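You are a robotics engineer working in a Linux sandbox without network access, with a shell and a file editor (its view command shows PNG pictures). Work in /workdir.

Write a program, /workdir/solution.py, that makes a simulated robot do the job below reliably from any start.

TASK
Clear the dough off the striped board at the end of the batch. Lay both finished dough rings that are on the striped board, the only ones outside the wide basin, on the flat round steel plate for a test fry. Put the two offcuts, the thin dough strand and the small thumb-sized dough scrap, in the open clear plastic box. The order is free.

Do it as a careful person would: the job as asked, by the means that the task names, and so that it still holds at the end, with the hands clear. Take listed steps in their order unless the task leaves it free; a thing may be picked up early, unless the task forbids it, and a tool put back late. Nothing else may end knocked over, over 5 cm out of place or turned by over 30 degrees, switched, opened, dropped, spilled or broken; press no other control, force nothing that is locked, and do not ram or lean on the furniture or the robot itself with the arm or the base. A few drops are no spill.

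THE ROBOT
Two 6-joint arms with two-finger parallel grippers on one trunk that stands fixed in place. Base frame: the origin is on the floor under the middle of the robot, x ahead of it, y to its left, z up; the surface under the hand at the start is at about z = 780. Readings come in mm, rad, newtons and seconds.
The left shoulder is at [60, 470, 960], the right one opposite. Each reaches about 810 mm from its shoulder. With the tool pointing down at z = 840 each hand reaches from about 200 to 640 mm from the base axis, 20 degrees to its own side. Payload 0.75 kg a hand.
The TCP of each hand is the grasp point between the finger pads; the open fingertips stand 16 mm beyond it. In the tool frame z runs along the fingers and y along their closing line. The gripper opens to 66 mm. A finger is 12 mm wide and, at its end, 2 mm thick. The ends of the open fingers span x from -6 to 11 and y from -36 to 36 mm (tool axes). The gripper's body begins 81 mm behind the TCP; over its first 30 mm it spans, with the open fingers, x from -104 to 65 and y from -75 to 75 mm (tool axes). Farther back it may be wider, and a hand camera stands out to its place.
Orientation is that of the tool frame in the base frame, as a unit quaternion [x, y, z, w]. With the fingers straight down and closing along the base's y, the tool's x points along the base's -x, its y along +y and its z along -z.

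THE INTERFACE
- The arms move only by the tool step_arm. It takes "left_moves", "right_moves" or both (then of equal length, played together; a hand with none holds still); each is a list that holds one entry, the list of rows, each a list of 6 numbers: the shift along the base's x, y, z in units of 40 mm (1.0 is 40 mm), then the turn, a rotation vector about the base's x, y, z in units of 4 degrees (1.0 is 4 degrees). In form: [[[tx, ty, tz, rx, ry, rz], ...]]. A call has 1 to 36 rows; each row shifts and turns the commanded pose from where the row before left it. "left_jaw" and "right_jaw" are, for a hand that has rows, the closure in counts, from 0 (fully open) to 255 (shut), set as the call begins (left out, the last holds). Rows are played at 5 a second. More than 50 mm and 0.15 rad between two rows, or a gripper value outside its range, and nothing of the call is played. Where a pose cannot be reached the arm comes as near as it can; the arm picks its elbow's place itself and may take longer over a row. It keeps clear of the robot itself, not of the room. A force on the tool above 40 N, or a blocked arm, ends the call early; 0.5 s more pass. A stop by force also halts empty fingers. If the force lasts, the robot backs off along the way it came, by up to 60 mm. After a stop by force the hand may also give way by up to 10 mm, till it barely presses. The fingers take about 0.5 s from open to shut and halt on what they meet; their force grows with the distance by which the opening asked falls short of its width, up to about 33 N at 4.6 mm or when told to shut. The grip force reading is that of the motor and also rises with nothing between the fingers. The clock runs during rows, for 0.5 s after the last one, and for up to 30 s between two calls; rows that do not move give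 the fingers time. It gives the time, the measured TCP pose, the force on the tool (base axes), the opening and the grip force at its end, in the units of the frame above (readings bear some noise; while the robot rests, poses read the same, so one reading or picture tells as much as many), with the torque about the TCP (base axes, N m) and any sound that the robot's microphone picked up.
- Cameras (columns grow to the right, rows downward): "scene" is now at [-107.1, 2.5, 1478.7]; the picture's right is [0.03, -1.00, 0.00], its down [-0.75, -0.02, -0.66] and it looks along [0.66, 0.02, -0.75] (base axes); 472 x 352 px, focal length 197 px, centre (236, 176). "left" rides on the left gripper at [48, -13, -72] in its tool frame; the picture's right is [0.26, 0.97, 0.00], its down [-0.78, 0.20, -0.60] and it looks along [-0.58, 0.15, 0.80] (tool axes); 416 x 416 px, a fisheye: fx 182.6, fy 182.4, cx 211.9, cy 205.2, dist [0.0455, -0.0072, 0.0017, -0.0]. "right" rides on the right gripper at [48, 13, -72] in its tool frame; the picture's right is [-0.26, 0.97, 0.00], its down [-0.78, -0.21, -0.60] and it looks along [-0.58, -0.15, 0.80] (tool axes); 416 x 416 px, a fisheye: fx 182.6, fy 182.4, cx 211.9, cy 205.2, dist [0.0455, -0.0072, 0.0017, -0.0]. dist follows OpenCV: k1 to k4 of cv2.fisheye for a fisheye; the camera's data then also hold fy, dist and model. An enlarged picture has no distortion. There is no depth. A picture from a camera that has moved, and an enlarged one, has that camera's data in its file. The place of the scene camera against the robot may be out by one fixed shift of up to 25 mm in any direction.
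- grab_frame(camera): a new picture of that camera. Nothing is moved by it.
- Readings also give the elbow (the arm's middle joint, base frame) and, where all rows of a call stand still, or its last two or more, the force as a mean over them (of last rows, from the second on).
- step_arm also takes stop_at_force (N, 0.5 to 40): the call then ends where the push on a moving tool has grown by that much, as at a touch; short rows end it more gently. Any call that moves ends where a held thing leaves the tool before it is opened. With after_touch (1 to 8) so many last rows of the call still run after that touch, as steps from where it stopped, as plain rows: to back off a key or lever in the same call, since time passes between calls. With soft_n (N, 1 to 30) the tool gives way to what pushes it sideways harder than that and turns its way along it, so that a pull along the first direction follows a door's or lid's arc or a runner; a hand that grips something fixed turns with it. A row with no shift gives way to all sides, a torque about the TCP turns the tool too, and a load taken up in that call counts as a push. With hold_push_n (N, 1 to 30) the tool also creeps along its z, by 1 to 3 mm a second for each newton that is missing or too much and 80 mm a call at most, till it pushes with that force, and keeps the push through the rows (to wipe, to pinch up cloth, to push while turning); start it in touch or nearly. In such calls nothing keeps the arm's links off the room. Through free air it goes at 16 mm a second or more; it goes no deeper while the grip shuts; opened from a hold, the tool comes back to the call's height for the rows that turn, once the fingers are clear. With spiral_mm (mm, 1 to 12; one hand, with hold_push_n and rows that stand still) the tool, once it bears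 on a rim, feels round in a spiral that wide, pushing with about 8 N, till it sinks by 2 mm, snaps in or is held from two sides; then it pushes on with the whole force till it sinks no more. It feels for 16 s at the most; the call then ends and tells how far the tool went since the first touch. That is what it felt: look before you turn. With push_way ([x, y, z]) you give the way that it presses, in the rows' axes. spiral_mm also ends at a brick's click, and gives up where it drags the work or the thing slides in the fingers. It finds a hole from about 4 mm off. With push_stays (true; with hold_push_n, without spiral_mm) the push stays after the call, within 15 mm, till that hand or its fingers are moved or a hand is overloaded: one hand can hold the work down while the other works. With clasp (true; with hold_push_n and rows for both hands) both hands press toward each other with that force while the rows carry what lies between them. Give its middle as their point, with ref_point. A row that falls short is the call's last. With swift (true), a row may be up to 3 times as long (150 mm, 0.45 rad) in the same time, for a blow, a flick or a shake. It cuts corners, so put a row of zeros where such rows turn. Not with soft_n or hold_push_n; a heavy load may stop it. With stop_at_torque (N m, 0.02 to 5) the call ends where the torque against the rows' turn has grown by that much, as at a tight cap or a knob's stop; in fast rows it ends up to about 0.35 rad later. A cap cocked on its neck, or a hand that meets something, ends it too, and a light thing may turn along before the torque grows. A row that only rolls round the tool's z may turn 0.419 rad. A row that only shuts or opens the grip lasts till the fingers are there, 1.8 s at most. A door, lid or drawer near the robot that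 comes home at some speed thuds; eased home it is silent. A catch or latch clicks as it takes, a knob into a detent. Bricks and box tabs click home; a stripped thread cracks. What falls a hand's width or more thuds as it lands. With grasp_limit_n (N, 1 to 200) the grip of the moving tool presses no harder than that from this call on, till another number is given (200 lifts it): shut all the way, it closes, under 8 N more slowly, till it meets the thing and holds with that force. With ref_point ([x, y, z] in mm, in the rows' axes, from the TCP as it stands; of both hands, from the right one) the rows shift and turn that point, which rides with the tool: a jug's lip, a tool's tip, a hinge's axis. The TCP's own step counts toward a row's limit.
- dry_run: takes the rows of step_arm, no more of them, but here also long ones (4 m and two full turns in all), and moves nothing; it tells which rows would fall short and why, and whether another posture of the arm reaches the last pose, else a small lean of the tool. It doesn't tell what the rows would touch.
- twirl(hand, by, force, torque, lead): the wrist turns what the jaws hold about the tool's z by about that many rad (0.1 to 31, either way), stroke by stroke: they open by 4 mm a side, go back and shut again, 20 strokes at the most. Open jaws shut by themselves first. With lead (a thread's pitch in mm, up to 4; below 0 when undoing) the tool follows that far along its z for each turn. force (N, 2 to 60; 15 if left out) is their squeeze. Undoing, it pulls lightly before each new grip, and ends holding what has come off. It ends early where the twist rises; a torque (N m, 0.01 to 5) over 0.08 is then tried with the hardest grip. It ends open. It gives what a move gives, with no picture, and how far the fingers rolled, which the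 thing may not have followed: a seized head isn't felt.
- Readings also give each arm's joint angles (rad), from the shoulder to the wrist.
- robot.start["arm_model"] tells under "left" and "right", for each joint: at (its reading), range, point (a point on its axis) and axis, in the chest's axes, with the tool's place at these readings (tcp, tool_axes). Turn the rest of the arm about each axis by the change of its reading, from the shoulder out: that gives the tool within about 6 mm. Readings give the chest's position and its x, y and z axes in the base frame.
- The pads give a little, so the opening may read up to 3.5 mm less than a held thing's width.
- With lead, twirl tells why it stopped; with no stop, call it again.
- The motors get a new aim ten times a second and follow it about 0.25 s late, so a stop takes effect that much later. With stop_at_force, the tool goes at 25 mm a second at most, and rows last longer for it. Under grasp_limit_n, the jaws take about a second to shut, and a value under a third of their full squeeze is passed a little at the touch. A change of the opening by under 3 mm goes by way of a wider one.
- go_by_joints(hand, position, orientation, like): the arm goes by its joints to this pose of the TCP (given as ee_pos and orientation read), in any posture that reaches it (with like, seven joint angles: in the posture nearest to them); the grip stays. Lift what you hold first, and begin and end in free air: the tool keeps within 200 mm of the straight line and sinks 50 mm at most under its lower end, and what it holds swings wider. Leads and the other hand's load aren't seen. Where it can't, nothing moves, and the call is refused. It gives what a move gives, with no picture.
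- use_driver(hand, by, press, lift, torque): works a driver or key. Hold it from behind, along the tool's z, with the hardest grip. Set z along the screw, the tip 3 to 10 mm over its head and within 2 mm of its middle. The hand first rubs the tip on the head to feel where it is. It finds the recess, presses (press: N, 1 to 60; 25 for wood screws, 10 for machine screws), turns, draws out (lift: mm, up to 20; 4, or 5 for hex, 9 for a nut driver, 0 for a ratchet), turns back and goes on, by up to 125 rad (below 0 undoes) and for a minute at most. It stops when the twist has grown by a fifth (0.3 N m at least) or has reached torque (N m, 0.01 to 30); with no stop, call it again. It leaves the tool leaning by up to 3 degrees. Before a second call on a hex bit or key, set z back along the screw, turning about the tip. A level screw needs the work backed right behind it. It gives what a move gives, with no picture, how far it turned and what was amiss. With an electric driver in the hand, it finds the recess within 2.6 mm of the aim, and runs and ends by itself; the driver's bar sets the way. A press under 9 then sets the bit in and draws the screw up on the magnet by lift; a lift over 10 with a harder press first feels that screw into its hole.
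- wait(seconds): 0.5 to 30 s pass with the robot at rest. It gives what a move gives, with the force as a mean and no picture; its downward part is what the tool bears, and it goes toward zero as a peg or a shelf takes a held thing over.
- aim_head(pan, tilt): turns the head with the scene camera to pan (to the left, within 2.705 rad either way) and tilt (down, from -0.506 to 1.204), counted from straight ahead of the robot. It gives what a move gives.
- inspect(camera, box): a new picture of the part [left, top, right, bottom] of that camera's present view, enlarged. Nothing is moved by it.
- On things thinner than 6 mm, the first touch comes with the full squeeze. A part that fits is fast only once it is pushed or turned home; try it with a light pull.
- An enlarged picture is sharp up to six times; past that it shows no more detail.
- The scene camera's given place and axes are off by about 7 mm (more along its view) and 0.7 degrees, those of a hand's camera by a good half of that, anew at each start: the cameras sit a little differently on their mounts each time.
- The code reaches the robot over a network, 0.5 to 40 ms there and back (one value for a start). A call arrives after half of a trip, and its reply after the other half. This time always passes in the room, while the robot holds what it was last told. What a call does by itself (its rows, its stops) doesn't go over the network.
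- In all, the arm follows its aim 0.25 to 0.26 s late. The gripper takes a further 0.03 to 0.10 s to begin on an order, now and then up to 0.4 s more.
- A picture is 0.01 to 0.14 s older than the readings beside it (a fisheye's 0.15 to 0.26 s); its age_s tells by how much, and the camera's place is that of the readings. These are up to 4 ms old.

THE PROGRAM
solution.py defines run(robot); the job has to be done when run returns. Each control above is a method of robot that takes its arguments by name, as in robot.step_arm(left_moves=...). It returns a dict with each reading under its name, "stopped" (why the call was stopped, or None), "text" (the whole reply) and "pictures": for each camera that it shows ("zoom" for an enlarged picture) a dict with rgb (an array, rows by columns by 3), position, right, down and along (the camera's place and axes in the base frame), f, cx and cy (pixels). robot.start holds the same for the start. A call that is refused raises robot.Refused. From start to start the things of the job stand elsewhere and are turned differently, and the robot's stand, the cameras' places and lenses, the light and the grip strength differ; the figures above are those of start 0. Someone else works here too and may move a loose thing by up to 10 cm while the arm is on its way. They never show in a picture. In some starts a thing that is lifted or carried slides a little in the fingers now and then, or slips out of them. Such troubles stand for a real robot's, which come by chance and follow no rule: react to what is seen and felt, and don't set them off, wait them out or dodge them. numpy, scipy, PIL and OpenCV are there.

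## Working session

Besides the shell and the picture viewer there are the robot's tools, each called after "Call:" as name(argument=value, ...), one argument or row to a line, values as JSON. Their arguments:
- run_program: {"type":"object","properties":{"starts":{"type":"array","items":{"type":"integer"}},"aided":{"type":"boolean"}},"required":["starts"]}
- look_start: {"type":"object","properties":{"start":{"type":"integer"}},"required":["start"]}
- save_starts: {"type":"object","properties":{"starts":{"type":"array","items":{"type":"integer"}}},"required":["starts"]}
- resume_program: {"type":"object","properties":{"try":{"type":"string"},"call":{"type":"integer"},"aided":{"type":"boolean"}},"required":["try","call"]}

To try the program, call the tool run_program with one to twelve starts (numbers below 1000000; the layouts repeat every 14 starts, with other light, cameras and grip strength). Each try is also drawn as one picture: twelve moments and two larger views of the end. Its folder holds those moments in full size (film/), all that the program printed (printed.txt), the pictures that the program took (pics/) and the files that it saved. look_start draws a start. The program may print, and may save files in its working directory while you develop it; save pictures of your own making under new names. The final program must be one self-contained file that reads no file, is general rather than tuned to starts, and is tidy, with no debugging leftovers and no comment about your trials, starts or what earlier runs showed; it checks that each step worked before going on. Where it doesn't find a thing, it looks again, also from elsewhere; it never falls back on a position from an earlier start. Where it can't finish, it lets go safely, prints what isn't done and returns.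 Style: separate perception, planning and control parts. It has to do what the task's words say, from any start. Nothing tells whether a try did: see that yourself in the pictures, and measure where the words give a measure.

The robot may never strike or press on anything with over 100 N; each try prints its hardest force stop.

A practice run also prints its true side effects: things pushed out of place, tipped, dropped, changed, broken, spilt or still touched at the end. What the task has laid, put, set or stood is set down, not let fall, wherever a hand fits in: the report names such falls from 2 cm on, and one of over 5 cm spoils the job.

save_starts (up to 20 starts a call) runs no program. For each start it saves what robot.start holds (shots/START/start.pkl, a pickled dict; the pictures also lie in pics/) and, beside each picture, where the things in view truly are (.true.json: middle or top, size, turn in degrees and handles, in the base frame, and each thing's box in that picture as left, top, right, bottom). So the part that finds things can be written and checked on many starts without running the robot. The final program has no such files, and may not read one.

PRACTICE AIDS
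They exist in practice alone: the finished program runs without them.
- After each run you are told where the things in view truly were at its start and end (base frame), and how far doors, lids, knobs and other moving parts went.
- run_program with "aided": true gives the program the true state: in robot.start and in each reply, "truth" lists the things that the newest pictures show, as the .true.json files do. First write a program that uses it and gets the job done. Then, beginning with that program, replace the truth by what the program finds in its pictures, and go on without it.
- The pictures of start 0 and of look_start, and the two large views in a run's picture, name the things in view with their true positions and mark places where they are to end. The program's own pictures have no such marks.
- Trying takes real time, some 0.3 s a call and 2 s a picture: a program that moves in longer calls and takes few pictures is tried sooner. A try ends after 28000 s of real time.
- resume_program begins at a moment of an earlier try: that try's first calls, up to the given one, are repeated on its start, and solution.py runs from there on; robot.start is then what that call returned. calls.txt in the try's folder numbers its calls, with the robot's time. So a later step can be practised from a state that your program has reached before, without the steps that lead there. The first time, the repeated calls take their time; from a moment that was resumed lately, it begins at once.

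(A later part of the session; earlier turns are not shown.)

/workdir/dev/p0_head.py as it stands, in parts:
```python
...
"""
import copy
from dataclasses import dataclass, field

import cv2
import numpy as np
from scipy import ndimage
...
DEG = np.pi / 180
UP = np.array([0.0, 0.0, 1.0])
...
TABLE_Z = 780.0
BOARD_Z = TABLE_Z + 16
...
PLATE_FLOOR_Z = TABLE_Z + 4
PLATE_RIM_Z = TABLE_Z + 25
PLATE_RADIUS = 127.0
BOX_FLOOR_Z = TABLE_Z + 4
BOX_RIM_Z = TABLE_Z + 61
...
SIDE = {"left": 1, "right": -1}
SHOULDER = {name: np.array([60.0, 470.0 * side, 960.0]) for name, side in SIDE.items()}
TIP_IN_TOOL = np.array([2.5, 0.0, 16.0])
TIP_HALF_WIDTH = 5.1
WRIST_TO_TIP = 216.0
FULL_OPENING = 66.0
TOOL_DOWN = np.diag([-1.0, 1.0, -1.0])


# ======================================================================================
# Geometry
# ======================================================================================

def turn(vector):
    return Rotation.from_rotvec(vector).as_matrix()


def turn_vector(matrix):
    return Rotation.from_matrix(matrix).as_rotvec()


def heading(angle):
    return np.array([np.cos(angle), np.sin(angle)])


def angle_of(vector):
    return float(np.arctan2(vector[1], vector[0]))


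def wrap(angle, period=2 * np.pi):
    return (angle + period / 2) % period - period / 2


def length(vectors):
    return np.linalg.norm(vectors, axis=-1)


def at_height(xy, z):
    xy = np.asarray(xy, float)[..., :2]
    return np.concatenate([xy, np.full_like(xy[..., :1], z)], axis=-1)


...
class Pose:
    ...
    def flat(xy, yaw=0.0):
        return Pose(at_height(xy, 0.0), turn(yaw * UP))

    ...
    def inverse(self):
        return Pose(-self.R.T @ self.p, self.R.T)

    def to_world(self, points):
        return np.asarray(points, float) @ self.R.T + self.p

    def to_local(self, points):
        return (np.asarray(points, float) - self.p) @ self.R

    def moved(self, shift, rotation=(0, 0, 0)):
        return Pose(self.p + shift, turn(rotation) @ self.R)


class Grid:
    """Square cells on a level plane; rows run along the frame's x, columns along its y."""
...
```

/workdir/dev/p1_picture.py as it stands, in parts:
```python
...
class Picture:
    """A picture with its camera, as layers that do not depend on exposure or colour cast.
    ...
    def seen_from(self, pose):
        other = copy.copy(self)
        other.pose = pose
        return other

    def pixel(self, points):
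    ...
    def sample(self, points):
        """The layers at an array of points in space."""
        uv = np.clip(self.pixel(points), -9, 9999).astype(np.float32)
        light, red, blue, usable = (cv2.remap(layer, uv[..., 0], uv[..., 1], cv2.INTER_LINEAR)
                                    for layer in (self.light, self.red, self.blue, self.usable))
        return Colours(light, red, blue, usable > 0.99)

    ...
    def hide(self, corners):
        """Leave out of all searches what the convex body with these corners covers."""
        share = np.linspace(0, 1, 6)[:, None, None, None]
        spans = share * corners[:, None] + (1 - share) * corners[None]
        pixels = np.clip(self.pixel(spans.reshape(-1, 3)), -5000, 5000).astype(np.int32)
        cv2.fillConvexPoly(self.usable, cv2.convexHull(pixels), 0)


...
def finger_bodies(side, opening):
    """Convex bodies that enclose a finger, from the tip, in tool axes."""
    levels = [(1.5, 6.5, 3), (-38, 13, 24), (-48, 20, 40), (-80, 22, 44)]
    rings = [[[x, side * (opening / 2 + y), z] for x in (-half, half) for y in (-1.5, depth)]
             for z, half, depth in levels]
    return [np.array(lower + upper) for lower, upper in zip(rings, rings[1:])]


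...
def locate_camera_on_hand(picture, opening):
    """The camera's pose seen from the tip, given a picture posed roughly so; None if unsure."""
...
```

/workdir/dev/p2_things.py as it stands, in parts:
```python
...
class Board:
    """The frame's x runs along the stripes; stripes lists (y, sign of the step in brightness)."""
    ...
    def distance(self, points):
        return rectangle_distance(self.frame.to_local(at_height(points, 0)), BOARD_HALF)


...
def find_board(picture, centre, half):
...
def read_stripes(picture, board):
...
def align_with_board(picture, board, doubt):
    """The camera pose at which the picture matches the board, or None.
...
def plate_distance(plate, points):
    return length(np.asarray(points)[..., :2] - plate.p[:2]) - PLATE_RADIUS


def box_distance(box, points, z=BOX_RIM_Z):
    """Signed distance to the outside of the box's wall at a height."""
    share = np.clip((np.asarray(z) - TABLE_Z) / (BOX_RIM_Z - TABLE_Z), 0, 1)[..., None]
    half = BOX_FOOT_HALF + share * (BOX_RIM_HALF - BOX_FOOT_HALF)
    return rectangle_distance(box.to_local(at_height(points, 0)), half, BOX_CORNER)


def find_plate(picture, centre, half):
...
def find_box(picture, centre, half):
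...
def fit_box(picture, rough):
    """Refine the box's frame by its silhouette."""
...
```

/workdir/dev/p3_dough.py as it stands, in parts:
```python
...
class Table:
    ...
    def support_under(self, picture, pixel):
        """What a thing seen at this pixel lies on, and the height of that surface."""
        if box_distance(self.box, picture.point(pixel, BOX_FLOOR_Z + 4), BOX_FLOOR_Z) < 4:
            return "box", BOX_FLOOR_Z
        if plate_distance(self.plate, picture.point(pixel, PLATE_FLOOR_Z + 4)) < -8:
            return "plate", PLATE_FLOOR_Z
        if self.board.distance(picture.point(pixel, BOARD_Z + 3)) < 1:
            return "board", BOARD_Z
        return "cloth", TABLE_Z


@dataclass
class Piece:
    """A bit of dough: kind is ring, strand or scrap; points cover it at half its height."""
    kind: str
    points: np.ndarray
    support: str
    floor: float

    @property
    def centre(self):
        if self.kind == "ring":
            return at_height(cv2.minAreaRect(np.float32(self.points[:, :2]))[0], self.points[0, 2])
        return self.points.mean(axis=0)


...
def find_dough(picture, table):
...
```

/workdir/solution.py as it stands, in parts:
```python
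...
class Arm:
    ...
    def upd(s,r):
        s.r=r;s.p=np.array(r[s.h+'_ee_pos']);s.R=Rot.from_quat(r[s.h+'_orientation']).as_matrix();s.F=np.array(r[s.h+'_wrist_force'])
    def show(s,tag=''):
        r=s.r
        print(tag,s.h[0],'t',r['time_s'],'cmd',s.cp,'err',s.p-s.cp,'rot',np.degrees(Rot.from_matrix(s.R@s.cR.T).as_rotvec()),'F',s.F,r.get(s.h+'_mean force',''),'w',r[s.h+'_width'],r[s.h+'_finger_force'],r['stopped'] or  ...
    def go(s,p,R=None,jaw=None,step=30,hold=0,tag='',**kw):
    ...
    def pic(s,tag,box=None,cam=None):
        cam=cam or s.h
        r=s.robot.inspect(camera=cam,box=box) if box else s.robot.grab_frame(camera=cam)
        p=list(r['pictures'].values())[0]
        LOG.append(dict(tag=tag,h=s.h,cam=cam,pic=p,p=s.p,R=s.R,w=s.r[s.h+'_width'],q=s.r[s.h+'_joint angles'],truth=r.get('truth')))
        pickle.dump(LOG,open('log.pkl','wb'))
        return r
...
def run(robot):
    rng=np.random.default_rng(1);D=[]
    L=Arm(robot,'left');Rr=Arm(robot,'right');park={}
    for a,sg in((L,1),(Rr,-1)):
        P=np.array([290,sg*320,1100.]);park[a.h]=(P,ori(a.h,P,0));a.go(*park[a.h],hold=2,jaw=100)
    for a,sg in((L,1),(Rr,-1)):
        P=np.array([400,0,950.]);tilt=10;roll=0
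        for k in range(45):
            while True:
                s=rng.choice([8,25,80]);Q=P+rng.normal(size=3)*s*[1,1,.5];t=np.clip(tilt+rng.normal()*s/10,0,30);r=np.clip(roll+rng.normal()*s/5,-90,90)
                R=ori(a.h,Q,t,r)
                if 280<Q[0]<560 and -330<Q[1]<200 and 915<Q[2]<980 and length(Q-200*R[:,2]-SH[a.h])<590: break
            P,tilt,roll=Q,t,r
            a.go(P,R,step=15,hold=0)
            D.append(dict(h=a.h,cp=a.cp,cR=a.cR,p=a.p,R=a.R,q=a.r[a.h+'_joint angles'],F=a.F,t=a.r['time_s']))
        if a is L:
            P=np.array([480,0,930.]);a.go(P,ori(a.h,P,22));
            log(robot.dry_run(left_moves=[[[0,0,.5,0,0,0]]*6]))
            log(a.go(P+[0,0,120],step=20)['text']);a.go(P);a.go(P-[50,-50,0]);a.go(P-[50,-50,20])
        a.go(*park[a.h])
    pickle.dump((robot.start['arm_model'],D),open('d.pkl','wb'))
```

```bash
cd /workdir && df -h . | tail -1; ls runs/007_start11/pics | head -8; head -12 runs/007_start11/calls.txt | cut -c1-160
cat > dev/p4_plan.py <<'EOF'

# ======================================================================================
# Planning
# ======================================================================================

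EASY_REACH = 576.0
FULL_REACH = 592.0
LEANS = np.arange(0, 46) * DEG


@dataclass
class Stance:
    """Where a tip meets a surface. The hand leans along yaw, so that its closing line stays level."""
    point: np.ndarray
    yaw: float
    lean: float = 0.0

    def pose(self, lift=0.0):
        """The tip's pose with the fingers' lowest part that far above the point."""
        to_tip = TIP_HALF_WIDTH * np.sin(self.lean) * np.r_[1.4 * heading(self.yaw), 1.0]
        axes = turn(self.yaw * UP) @ turn([0, -self.lean, 0]) @ TOOL_DOWN
        return Pose(self.point + to_tip + lift * UP, axes)

    def at(self, z):
        return self.pose(z - self.point[2])


@dataclass
class Grasp:
    stance: Stance
    width: float
    cost: float = 0.0

    @property
    def opening(self):
        return min(self.width + 17, FULL_OPENING)


def bearing(hand, point):
    return angle_of(point - SHOULDER[hand])


def upright(hand, point):
    return Stance(point, bearing(hand, point))


def needed_lean(shoulder, point, yaw):
    """The least lean that brings the wrist within easy reach of the shoulder, or None."""
    wrists = point + WRIST_TO_TIP * np.c_[-np.sin(LEANS)[:, None] * heading(yaw), np.cos(LEANS)]
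    reached = length(wrists + 25 * UP - shoulder) < EASY_REACH
    return LEANS[reached][0] if reached.any() else None


def within_reach(hand, tip):
    """The pose, leant about the tip toward the shoulder if the arm is too short for it."""
    inward, back = SHOULDER[hand] - tip.p, -tip.R[:, 2]
    span = length(inward)
    cosine = (span ** 2 + WRIST_TO_TIP ** 2 - FULL_REACH ** 2) / (2 * span * WRIST_TO_TIP)
    excess = np.arccos(back @ inward / span) - np.arccos(np.clip(cosine, -1, 1))
    axis = np.cross(back, inward)
    return tip.moved(0, max(excess, 0) * axis / length(axis))


def straight_path(hand, start, goal, step):
    """Poses from start to goal; the wrist rolls the way that keeps it off its end stops."""
    def unwound_yaw(pose):
        ahead = bearing(hand, pose.p)
        return ahead + wrap(angle_of(pose.R[:, 1]) - 90 * DEG - ahead)

    spin = (unwound_yaw(goal) - unwound_yaw(start)) * UP
    tilt = turn_vector(turn(-spin) @ goal.R @ start.R.T)
    count = int(max(length(goal.p - start.p) / step, length(spin + tilt) / (5 * DEG))) + 1
    return [within_reach(hand, start.moved(t * (goal.p - start.p), t * tilt).moved(0, t * spin))
            for t in np.arange(1, count + 1) / count]


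def hand_surface(opening):
    """Points on the fingers, the camera and the underside of the gripper's body, from the tip."""
    def face(xs, ys, z):
        return [[x, y, z] for x in np.arange(*xs, 14) for y in np.arange(*ys, 14)]

    share = np.linspace(0.1, 1, 5)[:, None, None]
    fingers = [(share * body[4:] + (1 - share) * body[:4]).reshape(-1, 3)
               for side in (-1, 1) for body in finger_bodies(side, opening)]
    return np.concatenate(fingers + [face((30, 75), (-35, 36), -78), face((-104, 66), (-77, 78), -97)])


def crowding(stance, surface, table, dough):
    """How far the hand would cut into the things on the table or into other dough."""
    points = stance.pose().to_world(surface)
    depth = max(np.max(table.height(points) - points[:, 2]), 0)
    low = points[points[:, 2] < stance.point[2] + 15]
    for piece in dough:
        gap = length(low[:, None, :2] - piece.points[None, ::5, :2]).min()
        depth += max(8 - gap, 0)
    return depth


def fit_jaws(piece, point, yaw):
    """The middle and the width of the dough between fingers that close round a point."""
    frame = Pose.flat(point, yaw)
    x, y, _ = frame.to_local(piece.points).T
    across = y[(np.abs(x) < TIP_HALF_WIDTH + 2) & (np.abs(y) < HANDLING[piece.kind].span / 2)]
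    if len(across) < 10:
        return None, 0.0
    low, high = np.percentile(across, [1, 99])
    return frame.to_world([0, (low + high) / 2, piece.floor]), high - low


def grip_points(piece):
    if piece.kind != "strand":
        return [piece.centre]
    return piece.points[np.argsort(length(piece.points - piece.centre))][:len(piece.points) // 2:12]


def plan_grasp(hand, shift, piece, table, dough):
    """The best grasp of a piece for a hand whose readings are off by shift, or None."""
    shoulder = SHOULDER[hand] + shift
    others = [other for other in dough if length(other.centre - piece.centre) > 15]
    surfaces = {}
    least_lean = 0.0
    if piece.kind == "ring":
        yaw = bearing(hand, table.plate.p)
        least_lean = needed_lean(shoulder, at_height(table.plate.p[:2] - 35 * heading(yaw), PLATE_FLOOR_Z), yaw)
        if least_lean is None:
            return None
    grasps = []
    for near, roll in itertools.product(grip_points(piece), np.arange(-90, 91, 10) * DEG):
        yaw = bearing(hand, near) + roll
        point, width = fit_jaws(piece, near, yaw)
        lean = None if point is None else needed_lean(shoulder, point, yaw)
        if lean is None:
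            continue
        grasp = Grasp(Stance(point, yaw, max(lean, least_lean)), width)
        surface = surfaces.get(round(grasp.opening))
        if surface is None:
            surface = surfaces[round(grasp.opening)] = hand_surface(grasp.opening)
        grasp.cost = (grasp.stance.lean / DEG + 3 * roll ** 2 + HANDLING[piece.kind].narrowness * width
                      + length((point - piece.centre)[:2]) + 5 * crowding(grasp.stance, surface, table, others))
        grasps.append(grasp)
    return min(grasps, key=lambda grasp: grasp.cost, default=None)


def room_at(point, dough):
    return min((length((piece.points - point)[:, :2]).min() for piece in dough), default=np.inf)


def plan_on_plate(hand, shift, lean, table, dough):
    """A free spot on the plate's floor, where the ring arrives as level as it was picked."""
    def cost(point):
        needed = needed_lean(SHOULDER[hand] + shift, point, bearing(hand, point))
        extra_lean = 90 if needed is None else max(needed - lean, 0) / DEG
        off_centre = length((point - table.plate.p)[:2])
        return 3 * max(42 - room_at(point, dough), 0) + 3 * extra_lean + abs(off_centre - 25) + 0.1 * length(
            point - SHOULDER[hand])

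    points = Grid(table.plate, 56, PLATE_FLOOR_Z, 8.0).points.reshape(-1, 3)
    point = min(points[plate_distance(table.plate, points) < 58 - PLATE_RADIUS], key=cost)
    return Stance(point, bearing(hand, point), lean)


def plan_in_box(hand, table, dough):
    """A spot near the box's middle; the fingers only fit in when they open along its length."""
    points = table.box.to_world([[-11, 0, BOX_FLOOR_Z], [11, 0, BOX_FLOOR_Z]])
    point = max(points, key=lambda point: room_at(point, [p for p in dough if p.support == "box"]))
    ahead = bearing(hand, point)
    return Stance(point, ahead + wrap(table.box.yaw + 90 * DEG - ahead, np.pi))


def carrying_height(start, goal, table, kind):
    """The lowest height of the tip at which a piece clears what lies on the straight way."""
    way = start + np.linspace(0, 1, 40)[:, None] * (goal - start)
    corridor = way[:, None, None] + Grid(Pose.flat([0, 0]), 20, 0, 10.0).points
    return table.height(corridor).max() + HANDLING[kind].hang + 12


def still_missing(views):
    """What no view shows at its goal, counted by kind."""
    delivered = Counter()
    for dough in views:
        delivered |= count_delivered(dough)
    return BATCH - delivered


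def next_piece(dough, missing):
    """The piece to move next, or None: the rings go first, and the strand before the scrap."""
    loose = [piece for piece in dough if piece.support in ("board", "cloth")]
    if not missing["ring"]:
        loose = [replace(piece, kind="strand") if piece.kind == "ring" else piece for piece in loose]
    return next((piece for kind in missing for piece in loose if piece.kind == kind), None)

EOF
cat > dev/p5_control.py <<'EOF'

# ======================================================================================
# Control
# ======================================================================================

# Friction holds each joint until its aim is this far ahead; gravity pulls it back by the sag.
JOINT_SLACK = np.array([0.15, 1.15, 0.0, 0.5, 0.0, 0.25, 0.15]) * DEG
JOINT_SAG = np.array([0.0, -1.2, 0.0, 0.0, 0.0, 0.0, 0.0]) * DEG
ROW_UNITS = np.repeat([40.0, 4 * DEG], 3)
TRAVEL_Z = BOX_RIM_Z + 70
FINGERTIP_VIEW = [140, 105, 290, 255]


class Setback(Exception):
    """A step did not work out."""


class Arm:
    """Moves a tip through poses as the robot reads them, leading the joints by their friction."""

    def __init__(self, robot, name):
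        self.robot, self.name = robot, name
        self.model = {key: np.array(value) for key, value in robot.start["arm_model"][name].items()}
        self.slack = np.zeros(7)
        self.read(robot.start)

    def read(self, reply):
        axes = Rotation.from_quat(reply[f"{self.name}_orientation"]).as_matrix()
        self.tip = Pose(reply[f"{self.name}_ee_pos"] + axes @ TIP_IN_TOOL, axes)
        self.joints = np.array(reply[f"{self.name}_joint angles"])
        self.opening = reply[f"{self.name}_width"]

    def jacobian(self, joints):
        link, points, axes = Pose.flat([0, 0]), [], []
        for point, axis, change in zip(self.model["point"], self.model["axis"], joints - self.model["at"]):
            points.append(link.to_world(point))
            axes.append(link.R @ axis)
            rotation = turn(change * axis)
            link = link @ Pose(point - rotation @ point, rotation)
        return np.c_[np.cross(axes, link.to_world(self.model["tcp"]) - points), axes].T

    @staticmethod
    def tool_step(start, goal):
        return np.r_[goal.to_world(-TIP_IN_TOOL) - start.to_world(-TIP_IN_TOOL), turn_vector(goal.R @ start.R.T)]

    def take_up_slack(self, change):
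        self.slack = np.clip(self.slack + change, -JOINT_SLACK, JOINT_SLACK)

    def rows_along(self, path):
        joints, jacobian = self.joints, self.jacobian(self.joints)
        for start, goal in zip(path, path[1:]):
            step = self.tool_step(start, goal)
            lead = jacobian @ (self.slack + JOINT_SAG)
            change = np.linalg.pinv(jacobian) @ step
            change = np.linalg.pinv(self.jacobian(joints + change / 2)) @ step
            self.take_up_slack(6 * change)
            joints = joints + change
            jacobian = self.jacobian(joints)
            yield ((step + jacobian @ (self.slack + JOINT_SAG) - lead) / ROW_UNITS).tolist()

    def move(self, goals, step, opening, pause):
        path = [self.tip]
        for goal in goals:
            path += straight_path(self.name, path[-1], goal, step)
        rows = list(self.rows_along(path)) + [[0.0] * 6] * pause
        jaw = {} if opening is None else {f"{self.name}_jaw": int(round(255 * (1 - opening / FULL_OPENING)))}
        for first in range(0, len(rows), 36):
            reply = self.robot.step_arm(**{f"{self.name}_moves": [rows[first:first + 36]]}, **jaw)
            self.read(reply)
            if reply["stopped"]:
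                raise Setback(f"the {self.name} arm was stopped: {reply['stopped']}")
        self.take_up_slack(np.linalg.pinv(self.jacobian(self.joints)) @ self.tool_step(self.tip, path[-1]))
        log('  mv', self.name[0], reply['time_s'], len(rows), path[-1].p, 'err', self.tip.p - path[-1].p, turn_vector(self.tip.R @ path[-1].R.T) / DEG, 'sl', self.slack[[1, 3]] / DEG, 'F', reply[self.name + '_wrist_force'], 'w', self.opening, reply[self.name + '_finger_force'])  #DBG


class Hand:
    """A hand with its camera. Poses are in the head camera's map, which the readings miss by
    shift and twist; the twist swings round with the arm."""

    def __init__(self, robot, name):
        self.robot, self.name = robot, name
        self.arm = Arm(robot, name)
        self.shift, self.twist = np.zeros(3), np.zeros(3)
        picture = Picture(robot.start["pictures"][name])
        self.mount, self.cloth = self.arm.tip.inverse() @ picture.pose, picture.cloth
        self.rest = upright(name, np.array([270.0, 320.0 * SIDE[name], TABLE_Z + 305]))

    def swing(self, pose):
        return turn(bearing(self.name, pose.p) * UP)

    @property
    def tip(self):
        return self.arm.tip.moved(self.shift, self.swing(self.arm.tip) @ self.twist)

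    def move(self, *goals, step=18.0, opening=None, pause=1):
        goals = [goal.moved(-self.shift) for goal in goals]
        self.arm.move([goal.moved(0, -self.swing(goal) @ self.twist) for goal in goals], step, opening, pause)

    def set_jaws(self, opening):
        self.move(opening=opening, pause=4)

    def above(self, z):
        return self.tip.moved(max(z - self.tip.p[2], 0) * UP)

    def park(self):
        self.move(self.above(TRAVEL_Z), self.rest.pose().moved(self.shift))

    def touch_down(self, stance):
        """Sink in short steps until the surface holds the fingers back."""
        self.move(stance.pose(4), step=5.0, pause=0)
        held_back = 0.0
        for _ in range(10):
            aim = self.tip.moved(-2.5 * UP)
            self.move(aim, pause=0)
            held_back = max(held_back + self.tip.p[2] - aim.p[2], 0)
            height = self.tip.p[2] - stance.pose().p[2]
            log('  touch %.1f %.1f' % (height, held_back))  #DBG
            if held_back > 3 and height < 3 or height < -6 or held_back > 10:
                break
        if height > 8:
            raise Setback("the fingers met something above the surface")

    def calibrate(self):
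        """Measure where the camera sits against the fingertips, till two views agree."""
        self.cloth = Picture(self.robot.grab_frame(camera=self.name)["pictures"][self.name]).cloth
        mounts = []
        for opening, roll in ((40, 0), (32, 0), (40, 35), (32, 70), (40, -35), (32, -70)):
            self.move(self.rest.pose().moved(0, SIDE[self.name] * roll * DEG * UP), opening=opening, pause=4)
            picture = Picture(self.robot.inspect(camera=self.name, box=FINGERTIP_VIEW)["pictures"]["zoom"])
            seen = self.arm.tip.inverse() @ picture.pose
            found = locate_camera_on_hand(picture.seen_from(seen), self.arm.opening)
            log('calib', self.name, found and found.p - self.mount.p)  #DBG
            if found is None:
                continue
            agreeing = [other for other in mounts if length(other - found.p) < 2.5]
            if agreeing:
                self.mount = Pose((found.p + agreeing[0]) / 2, self.mount.R)
                return
            mounts.append(found.p)
        if mounts:
            self.mount = Pose(np.median(mounts, axis=0), self.mount.R)

    def picture(self):
        data = self.robot.grab_frame(camera=self.name)["pictures"][self.name]
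        return Picture(data, self.cloth).seen_from(self.mount)

    def holds_dough(self):
        return dough_between_fingers(self.picture(), self.arm.opening)

    def look(self):
        """A picture posed in the map, without the fingers."""
        picture = self.picture()
        for side in (-1, 1):
            for body in finger_bodies(side, self.arm.opening):
                picture.hide(body)
        return picture.seen_from(self.tip @ self.mount)

    def locate(self, picture, board):
        """Correct the hand's pose and its picture's by the board; tells whether that worked."""
        camera = align_with_board(picture, board, np.array([15, 15, 10, 4 * DEG, 4 * DEG, 4 * DEG]))
        if camera is None:
            log('locate failed')  #DBG
            return False
        picture.pose, tip = camera, camera @ self.mount.inverse()
        self.shift = tip.p - self.arm.tip.p
        self.twist = turn_vector(tip.R @ self.arm.tip.R.T) @ self.swing(self.arm.tip)
        log('locate', tip.p, 'shift', self.shift, 'twist', self.twist / DEG, 'level %.1f' % (tip.R[2, 1] / DEG))  #DBG
        return True


class Head:
    """The head camera, whose view defines the map; its height is corrected by the board's size."""

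    def __init__(self, robot):
        self.robot = robot
        self.aims = itertools.cycle([(0.0, 0.9), (-0.3, 0.95), (0.3, 0.95), (0.0, 0.7)])
        self.rise, self.view = 0.0, None

    def turn_elsewhere(self):
        pan, tilt = next(self.aims)
        self.robot.aim_head(pan=pan, tilt=tilt)

    def look(self):
        self.view = Picture(self.robot.grab_frame(camera="scene")["pictures"]["scene"])
        self.view.pose = self.view.pose.moved(self.rise * UP)
        return self.view

    def close_up(self, point, half_angle=0.25):
        half = half_angle * self.view.focal[0] * self.view.size / self.view.size[0]
        middle = np.clip(self.view.pixel(at_height(point, BOARD_Z)), half, self.view.size - half)
        box = [int(value) for value in np.r_[middle - half, middle + half]]
        picture = Picture(self.robot.inspect(camera="scene", box=box)["pictures"]["zoom"], self.view.cloth)
        return picture.seen_from(picture.pose.moved(self.rise * UP))

    def map_table(self):
        """The board, plate and box with a close-up of the board, or None if one is not seen."""
        everywhere = ([420, 0], [400, 700])
        rough = find_board(self.look(), *everywhere)
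        if rough is None:
            return None
        picture = self.close_up(rough.frame.p)
        camera = align_with_board(picture, rough, np.array([15, 15, 15, 0.05 * DEG, 0.05 * DEG, 4 * DEG]))
        if camera is None:
            return None
        frame = picture.pose @ camera.inverse() @ rough.frame
        board = Board(Pose.flat(frame.to_world(BOARD_Z * UP), frame.yaw))
        rise = camera.p[2] - picture.pose.p[2]
        self.rise += rise
        picture.pose, self.view.pose = picture.pose.moved(rise * UP), self.view.pose.moved(rise * UP)
        board.stripes = read_stripes(picture, board)
        plate, box = find_plate(self.view, *everywhere), find_box(self.view, *everywhere)
        if plate is None or box is None:
            return None
        return Table(board, plate, fit_box(self.view, box)), picture

    def find_again(self, table, goal):
        """The frame of the plate or the box near where it last stood, or None."""
        if goal == "plate":
            return find_plate(self.look(), table.plate.p, 280)
        box = find_box(self.look(), table.box.p, 240)
        return box and fit_box(self.view, box)

EOF
cat > dev/p6_job.py <<'EOF'

# ======================================================================================
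# The job
# ======================================================================================

class Job:
    def __init__(self, robot):
        self.head = Head(robot)
        self.hands = [Hand(robot, name) for name in SIDE]
        self.table, self.dough, self.missing = None, [], BATCH
        self.last_look = []

    def prepare(self):
        self.head.turn_elsewhere()
        for hand in self.hands:
            hand.park()
        for hand in self.hands:
            hand.calibrate()

    def survey(self):
        """Map the table and take stock; gives the next piece to move, or None."""
        for _ in range(5):
            found = self.head.map_table()
            if found:
                break
            self.head.turn_elsewhere()
        else:
            raise Setback("the board, the plate or the box is not to be seen")
        self.table, picture = found
        log('TABLE', self.table.board.frame.p[:2], self.table.plate.p[:2], self.table.box.p[:2], round(self.table.box.yaw / DEG), 'rise %.1f' % self.head.rise)  #DBG
        pictures = [picture] + [self.head.close_up(frame.p, 0.21) for frame in (self.table.plate, self.table.box)]
        views = [find_dough(picture, self.table) for picture in pictures] + [self.last_look]
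        self.last_look = []
        self.dough, self.missing = sum(views, []), still_missing(views)
        log('VIEWS', [[(p.kind, p.support, len(p.points), p.centre[:2].round().tolist()) for p in v] for v in views], dict(self.missing))  #DBG
        return next_piece(self.dough, self.missing)

    def transfer(self, piece):
        options = [(hand, self.plan_grasp(hand, piece)) for hand in self.hands]
        options = [option for option in options if option[1]]
        if not options:
            raise Setback(f"the {piece.kind} is out of reach")
        hand, grasp = min(options, key=lambda option: option[1].cost)
        try:
            grasp = self.approach(hand, piece, grasp)
            hand.touch_down(grasp.stance)
            log('at grasp', hand.tip.p - grasp.stance.pose().p, 'width %.1f' % grasp.width); snap(self, hand, 'down')  #DBG
            hand.set_jaws(HANDLING[piece.kind].closure(grasp.width))
            snap(self, hand, 'shut')  #DBG
            stance = self.carry(hand, piece, grasp)
            self.set_down(hand, piece, stance)
        finally:
            hand.park()

    def plan_grasp(self, hand, piece):
        return plan_grasp(hand.name, hand.shift, piece, self.table, self.dough)

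    def approach(self, hand, piece, grasp):
        """Bring the open fingers just above the piece, by sight; gives the grasp as last seen."""
        log('=====', piece.kind, hand.name, grasp.stance.point, 'yaw %.0f lean %.0f w %.1f' % (grasp.stance.yaw / DEG, grasp.stance.lean / DEG, grasp.width))  #DBG
        hand.move(grasp.stance.at(TRAVEL_Z), opening=max(grasp.opening, 36))
        hand.locate(hand.look(), self.table.board)
        grasp = self.plan_grasp(hand, piece) or grasp
        lowest = HANDLING[piece.kind].height + 12
        for lift in (lowest + 35, lowest + 10, lowest, lowest, lowest):
            hand.move(grasp.stance.pose(lift), step=12.0, opening=grasp.opening)
            picture = hand.look()
            hand.locate(picture, self.table.board)
            piece = same_piece(piece, find_dough(picture, self.table))
            near = piece and (grasp.stance.point if piece.kind == "strand" else piece.centre)
            point, width = fit_jaws(piece, near, grasp.stance.yaw) if piece else (None, 0)
            if point is None:
                raise Setback("the dough is no longer where it was")
            log('seen', point - grasp.stance.point, 'width %.1f' % width, len(piece.points))  #DBG
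            grasp = Grasp(replace(grasp.stance, point=point), width)
            if lift == lowest and length((hand.tip.p - grasp.stance.pose().p)[:2]) < 3:
                break
        return grasp

    def plan_place(self, hand, piece, grasp):
        if piece.kind == "ring":
            return plan_on_plate(hand.name, hand.shift, grasp.stance.lean, self.table, self.dough)
        return plan_in_box(hand.name, self.table, self.dough)

    def carry(self, hand, piece, grasp):
        """Lift the piece and bring it above its goal; gives the stance for setting it down."""
        goal = HANDLING[piece.kind].goal
        for _ in range(4):
            stance = self.plan_place(hand, piece, grasp)
            z = carrying_height(hand.tip.p, stance.point, self.table, piece.kind)
            for pose in (hand.above(stance.at(z).p[2]), stance.at(z)):
                hand.move(pose, step=10.0)
                snap(self, hand, 'carry')  #DBG
                if not hand.holds_dough():
                    raise Setback(f"the {piece.kind} is not in the fingers")
            frame = self.head.find_again(self.table, goal)
            if frame is None:
                raise Setback(f"the {goal} is not to be seen")
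            before = getattr(self.table, goal)
            log('again', frame.p - before.p, wrap(frame.yaw - before.yaw, np.pi) / DEG)  #DBG
            if length(frame.p - before.p) < 10 and abs(wrap(frame.yaw - before.yaw, np.pi)) < 10 * DEG:
                return stance
            self.table = replace(self.table, **{goal: frame})
        raise Setback(f"the {goal} does not stay in place")

    def set_down(self, hand, piece, stance):
        hand.move(stance.pose(20), step=10.0, pause=0)
        if piece.kind == "ring":
            hand.touch_down(stance)
        else:
            hand.move(stance.pose(8 if piece.kind == "strand" else 3), step=5.0, pause=0)
        snap(self, hand, 'set')  #DBG
        hand.set_jaws(hand.arm.opening + 13)
        hand.move(hand.above(stance.point[2] + 80), step=10.0)
        snap(self, hand, 'left')  #DBG
        seen = find_dough(hand.look(), self.table)
        self.last_look = [other for other in seen if other.support == HANDLING[piece.kind].goal]


def run(robot):
    job = Job(robot)
    try:
        job.prepare()
        for _ in range(7):
            piece = job.survey()
            if piece is None:
                break
            try:
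                job.transfer(piece)
            except Setback as reason:
                print(f"Looking again: {reason}.")
    except (Setback, robot.Refused) as reason:
        print(f"Stopping: {reason}.")
    for kind, count in job.missing.items():
        print(f"Not done: {count} {kind} not seen at the {HANDLING[kind].goal}.")
EOF
python - <<'EOF'
import re
s=open('dev/p0_head.py').read()
s=s.replace("import copy\nfrom dataclasses import dataclass, field\n","import copy\nimport itertools\nfrom collections import Counter\nfrom dataclasses import dataclass, field, replace\n")
s=s.replace('''TOOL_DOWN = np.diag([-1.0, 1.0, -1.0])
''','''TOOL_DOWN = np.diag([-1.0, 1.0, -1.0])


@dataclass
class Handling:
    """How a kind of dough is moved. It is soft, so the fingers shut to a width, not to a force."""
    goal: str
    height: float
    span: float         # dough across this span counts as lying between the fingers
    narrowness: float   # how much a narrow place to grip is worth
    squeeze: float      # the share of its width that the fingers leave it
    hang: float         # how far it may hang below the fingers

    def closure(self, width):
        return self.squeeze * width if self.squeeze else 2.0


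HANDLING = {
    "ring": Handling("plate", height=4, span=50, narrowness=0.0, squeeze=0.75, hang=12),
    "strand": Handling("box", height=4, span=28, narrowness=3.0, squeeze=0.0, hang=55),
    "scrap": Handling("box", height=17, span=66, narrowness=2.0, squeeze=0.75, hang=12),
}
BATCH = Counter(ring=2, strand=1, scrap=1)
''')
open('dev/p0_head.py','w').write(s)
s=open('dev/p3_dough.py').read()
s=s.replace('''        return "cloth", TABLE_Z
''','''        return "cloth", TABLE_Z

    def height(self, points):
        """The height of what stands at these places, with a margin round the rims."""
        board = np.where(self.board.distance(points) < 2, BOARD_Z, TABLE_Z)
        plate = np.interp(plate_distance(self.plate, points), [-40, -15, 5, 6],
                          [PLATE_FLOOR_Z, PLATE_RIM_Z, PLATE_RIM_Z, TABLE_Z])
        box = np.interp(box_distance(self.box, points), [-13, -12, 8, 9],
                        [BOX_FLOOR_Z, BOX_RIM_Z, BOX_RIM_Z, TABLE_Z])
        return np.max([board, plate, box], axis=0)
''')
s=s.rstrip('\n')+'''


def same_piece(piece, dough):
    """The piece as a newer view shows it, perhaps in parts, or None if it is gone from its place."""
    parts = [other.points for other in dough
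             if length(piece.points - other.points.mean(axis=0)).min() < 14]
    return replace(piece, points=np.concatenate(parts)) if parts else None


def count_delivered(dough):
    return Counter(piece.kind for piece in dough if piece.support == HANDLING[piece.kind].goal)


def dough_between_fingers(picture, opening):
    """Whether a picture that is posed from the tip shows dough at the ends of the fingers."""
    seen = picture.sample(Grid(Pose.flat([-4, 0]), [6, opening / 2 + 1], -2, 0.5).points)
    log('held area', np.sum(seen.usable & (np.abs(seen.red - 0.07) < 0.18) & (seen.blue < -0.27)) / 4)  #DBG
    return np.sum(seen.usable & (np.abs(seen.red - 0.07) < 0.18) & (seen.blue < -0.27)) / 4 > 4

'''
open('dev/p3_dough.py','w').write(s)
EOF
cat > dev/dbg.py <<'EOF'


import pickle, builtins, time
np.set_printoptions(precision=1, suppress=True, linewidth=250)
SNAP = __SNAP__
REC = []
def log(*a): builtins.print(*a, file=open('log.txt', 'a'))
def print(*a): builtins.print(*a); log('PRINT', *a)
class Recorder:
    def __init__(s, robot): s.r = robot; s.start = robot.start; s.Refused = robot.Refused; s.tag = None; s.keep('start', {}, robot.start)
    def keep(s, name, kw, r):
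        q = dict(r); q['pictures'] = {k: {a: b for a, b in v.items() if a != 'rgb'} for k, v in (r.get('pictures') or {}).items()}
        REC.append(dict(name=name, kw=kw, reply=q, tag=s.tag))
        if q['pictures']: log('  pic', len(REC) - 1, list(q['pictures']), s.tag or '')
        odd = [l for l in r.get('text', '').split('\n') if any(w in l for w in ('reach', 'heard', 'sound', 'stopped', 'thud'))]
        if odd and name != 'start': log('ODD', len(REC) - 1, odd)
    def __getattr__(s, name):
        def call(**kw):
            r = getattr(s.r, name)(**kw); s.keep(name, kw, r); return r
        return call
def snap(job, hand, tag):
    if not SNAP: return
    hand.robot.tag = tag
    r = hand.robot.inspect(camera=hand.name, box=[140, 120, 290, 270])
    hand.robot.tag = None
    for t in r.get('truth') or []:
        if t['name'].startswith('dough') and 'corners' in t and length((np.array(t['centre']) - hand.tip.p)[:2]) < 50:
            c = np.array(t['corners']); log('TRUTH', tag, t['name'], t['centre'], 'top', t['top_z'], 'sides', length(c - np.roll(c, 1, 0)), 'z', c[:, 2], 'tip', hand.tip.p)
real_run = run
def run(robot):
    t = time.process_time()
    try: real_run(Recorder(robot))
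    finally: pickle.dump(REC, open('rec.pkl', 'wb')); log('cpu', time.process_time() - t)
EOF
cat > build.sh <<'EOF'
#!/bin/bash
# build.sh final | dbg | snap
cd /workdir
if [ "$1" = final ]; then cat dev/p[0-9]_*.py | grep -v '#DBG' > solution.py
else (cat dev/p[0-9]_*.py; sed "s/__SNAP__/$([ "$1" = snap ] && echo True || echo False)/" dev/dbg.py; [ -n "$2" ] && cat $2) > solution.py; fi
python -c "import ast;ast.parse(open('solution.py').read())" && wc -l solution.py
EOF
chmod +x build.sh; ./build.sh snap
```

```text
/dev/vda        252G  1.6G   80G   2% /
000_left.json
000_left.png
000_right.json
000_right.png
000_scene.json
000_scene.png
003_zoom.json
003_zoom.png
1 1.2 s aim_head
2 3.2 s step_arm
3 3.2 s inspect
4 6.3 s step_arm
5 6.3 s inspect
6 6.6 s grab_frame
7 7.0 s inspect
8 11.3 s step_arm
9 12.5 s step_arm
10 12.5 s grab_frame
11 14.1 s step_arm
12 14.1 s grab_frame
1189 solution.py
```

Call:
run_program(
  starts=[1],
  aided=true,
)

```text
start 1: the program ran to its end; ended at 169 s after 166 calls; force stops 3, the hardest at 40 N; side effects: scrap is still touched; picture: runs/009_start1/film.png
truly, at the start (base frame, mm): dough ring middle [510.0, 60.0, 798.0]; steel plate top [350.0, 220.0, 784.0], turned -90.0 degrees; dough ring middle [430.0, 60.0, 798.0]; dough strand middle [491.0, -90.0, 798.0]; food box middle [279.0, -181.0, 810.0], turned -13.0 degrees; dough scrap middle [448.0, -171.0, 804.0]; steel plate middle [350.0, 220.0, 792.0], turned -90.0 degrees; striped board middle [490.0, -57.0, 788.0], turned -90.0 degrees; pail lid middle [550.0, 470.0, 1048.0], turned -90.0 degrees; white pail middle [550.0, 470.0, 916.0], turned -90.0 degrees; lid middle [350.0, -520.0, 798.0], turned -90.0 degrees; pail handle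 middle [486.0, 552.0, 982.0], turned to -0.0 degrees (shut 0.0, open 200.0)
truly, at the end (base frame, mm): dough ring middle [269.0, 306.0, 784.0]; steel plate top [354.0, 200.0, 784.0], turned -105.0 degrees; dough ring middle [328.0, 188.0, 786.0]; dough strand middle [294.0, -379.0, 783.0]; food box middle [279.0, -181.0, 810.0], turned -13.0 degrees; dough scrap middle [275.0, -328.0, 1084.0]; pail lid middle [550.0, 470.0, 1048.0], turned -90.0 degrees; pail handle middle [486.0, 552.0, 982.0], turned to -0.0 degrees (shut 0.0, open 200.0); steel plate middle [354.0, 200.0, 792.0], turned -105.0 degrees; lid middle [350.0, -520.0, 798.0], turned -90.0 degrees; white pail middle [550.0, 470.0, 916.0], turned -90.0 degrees
truly, parts that move: pail handle turns from 0 (shut) to 200 (open) degrees: -0 at the start, -0 to -0 on the way, -0 at the end; hanging ring turns from -1 (shut) to 100 (open) degrees: -0.4 at the start, -0.4 to -0.4 on the way, -0.4 at the end
Looking again: the left arm was stopped: stopped in row 2 (left hand): the held thing left the tool; the commanded pose is now the measured one.
Looking again: the left arm was stopped: stopped in row 1 (left hand): the force on the tool passed its limit at 40 N (the readings are from after the stop); the commanded pose is now the measured one.
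Looking again: the left arm was stopped: stopped in row 1 (left hand): the force on the tool passed its limit at 40 N (the readings are from after the stop); the commanded pose is now the measured one.
Looking again: the left arm was stopped: stopped in row 1 (left hand): the force on the tool passed its limit at 40 N (the readings are from after the stop); the commanded pose is now the measured one.
Looking again: the right arm was stopped: stopped in row 6 (right hand): the held thing left the tool; the commanded pose is now the measured one.
Looking again: the right arm was stopped: stopped in row 3 (right hand): the held thing left the tool; the commanded pose is now the measured one.
Not done: 1 ring not seen at the plate.
Not done: 1 strand not seen at the box.
Not done: 1 scrap not seen at the box.
```

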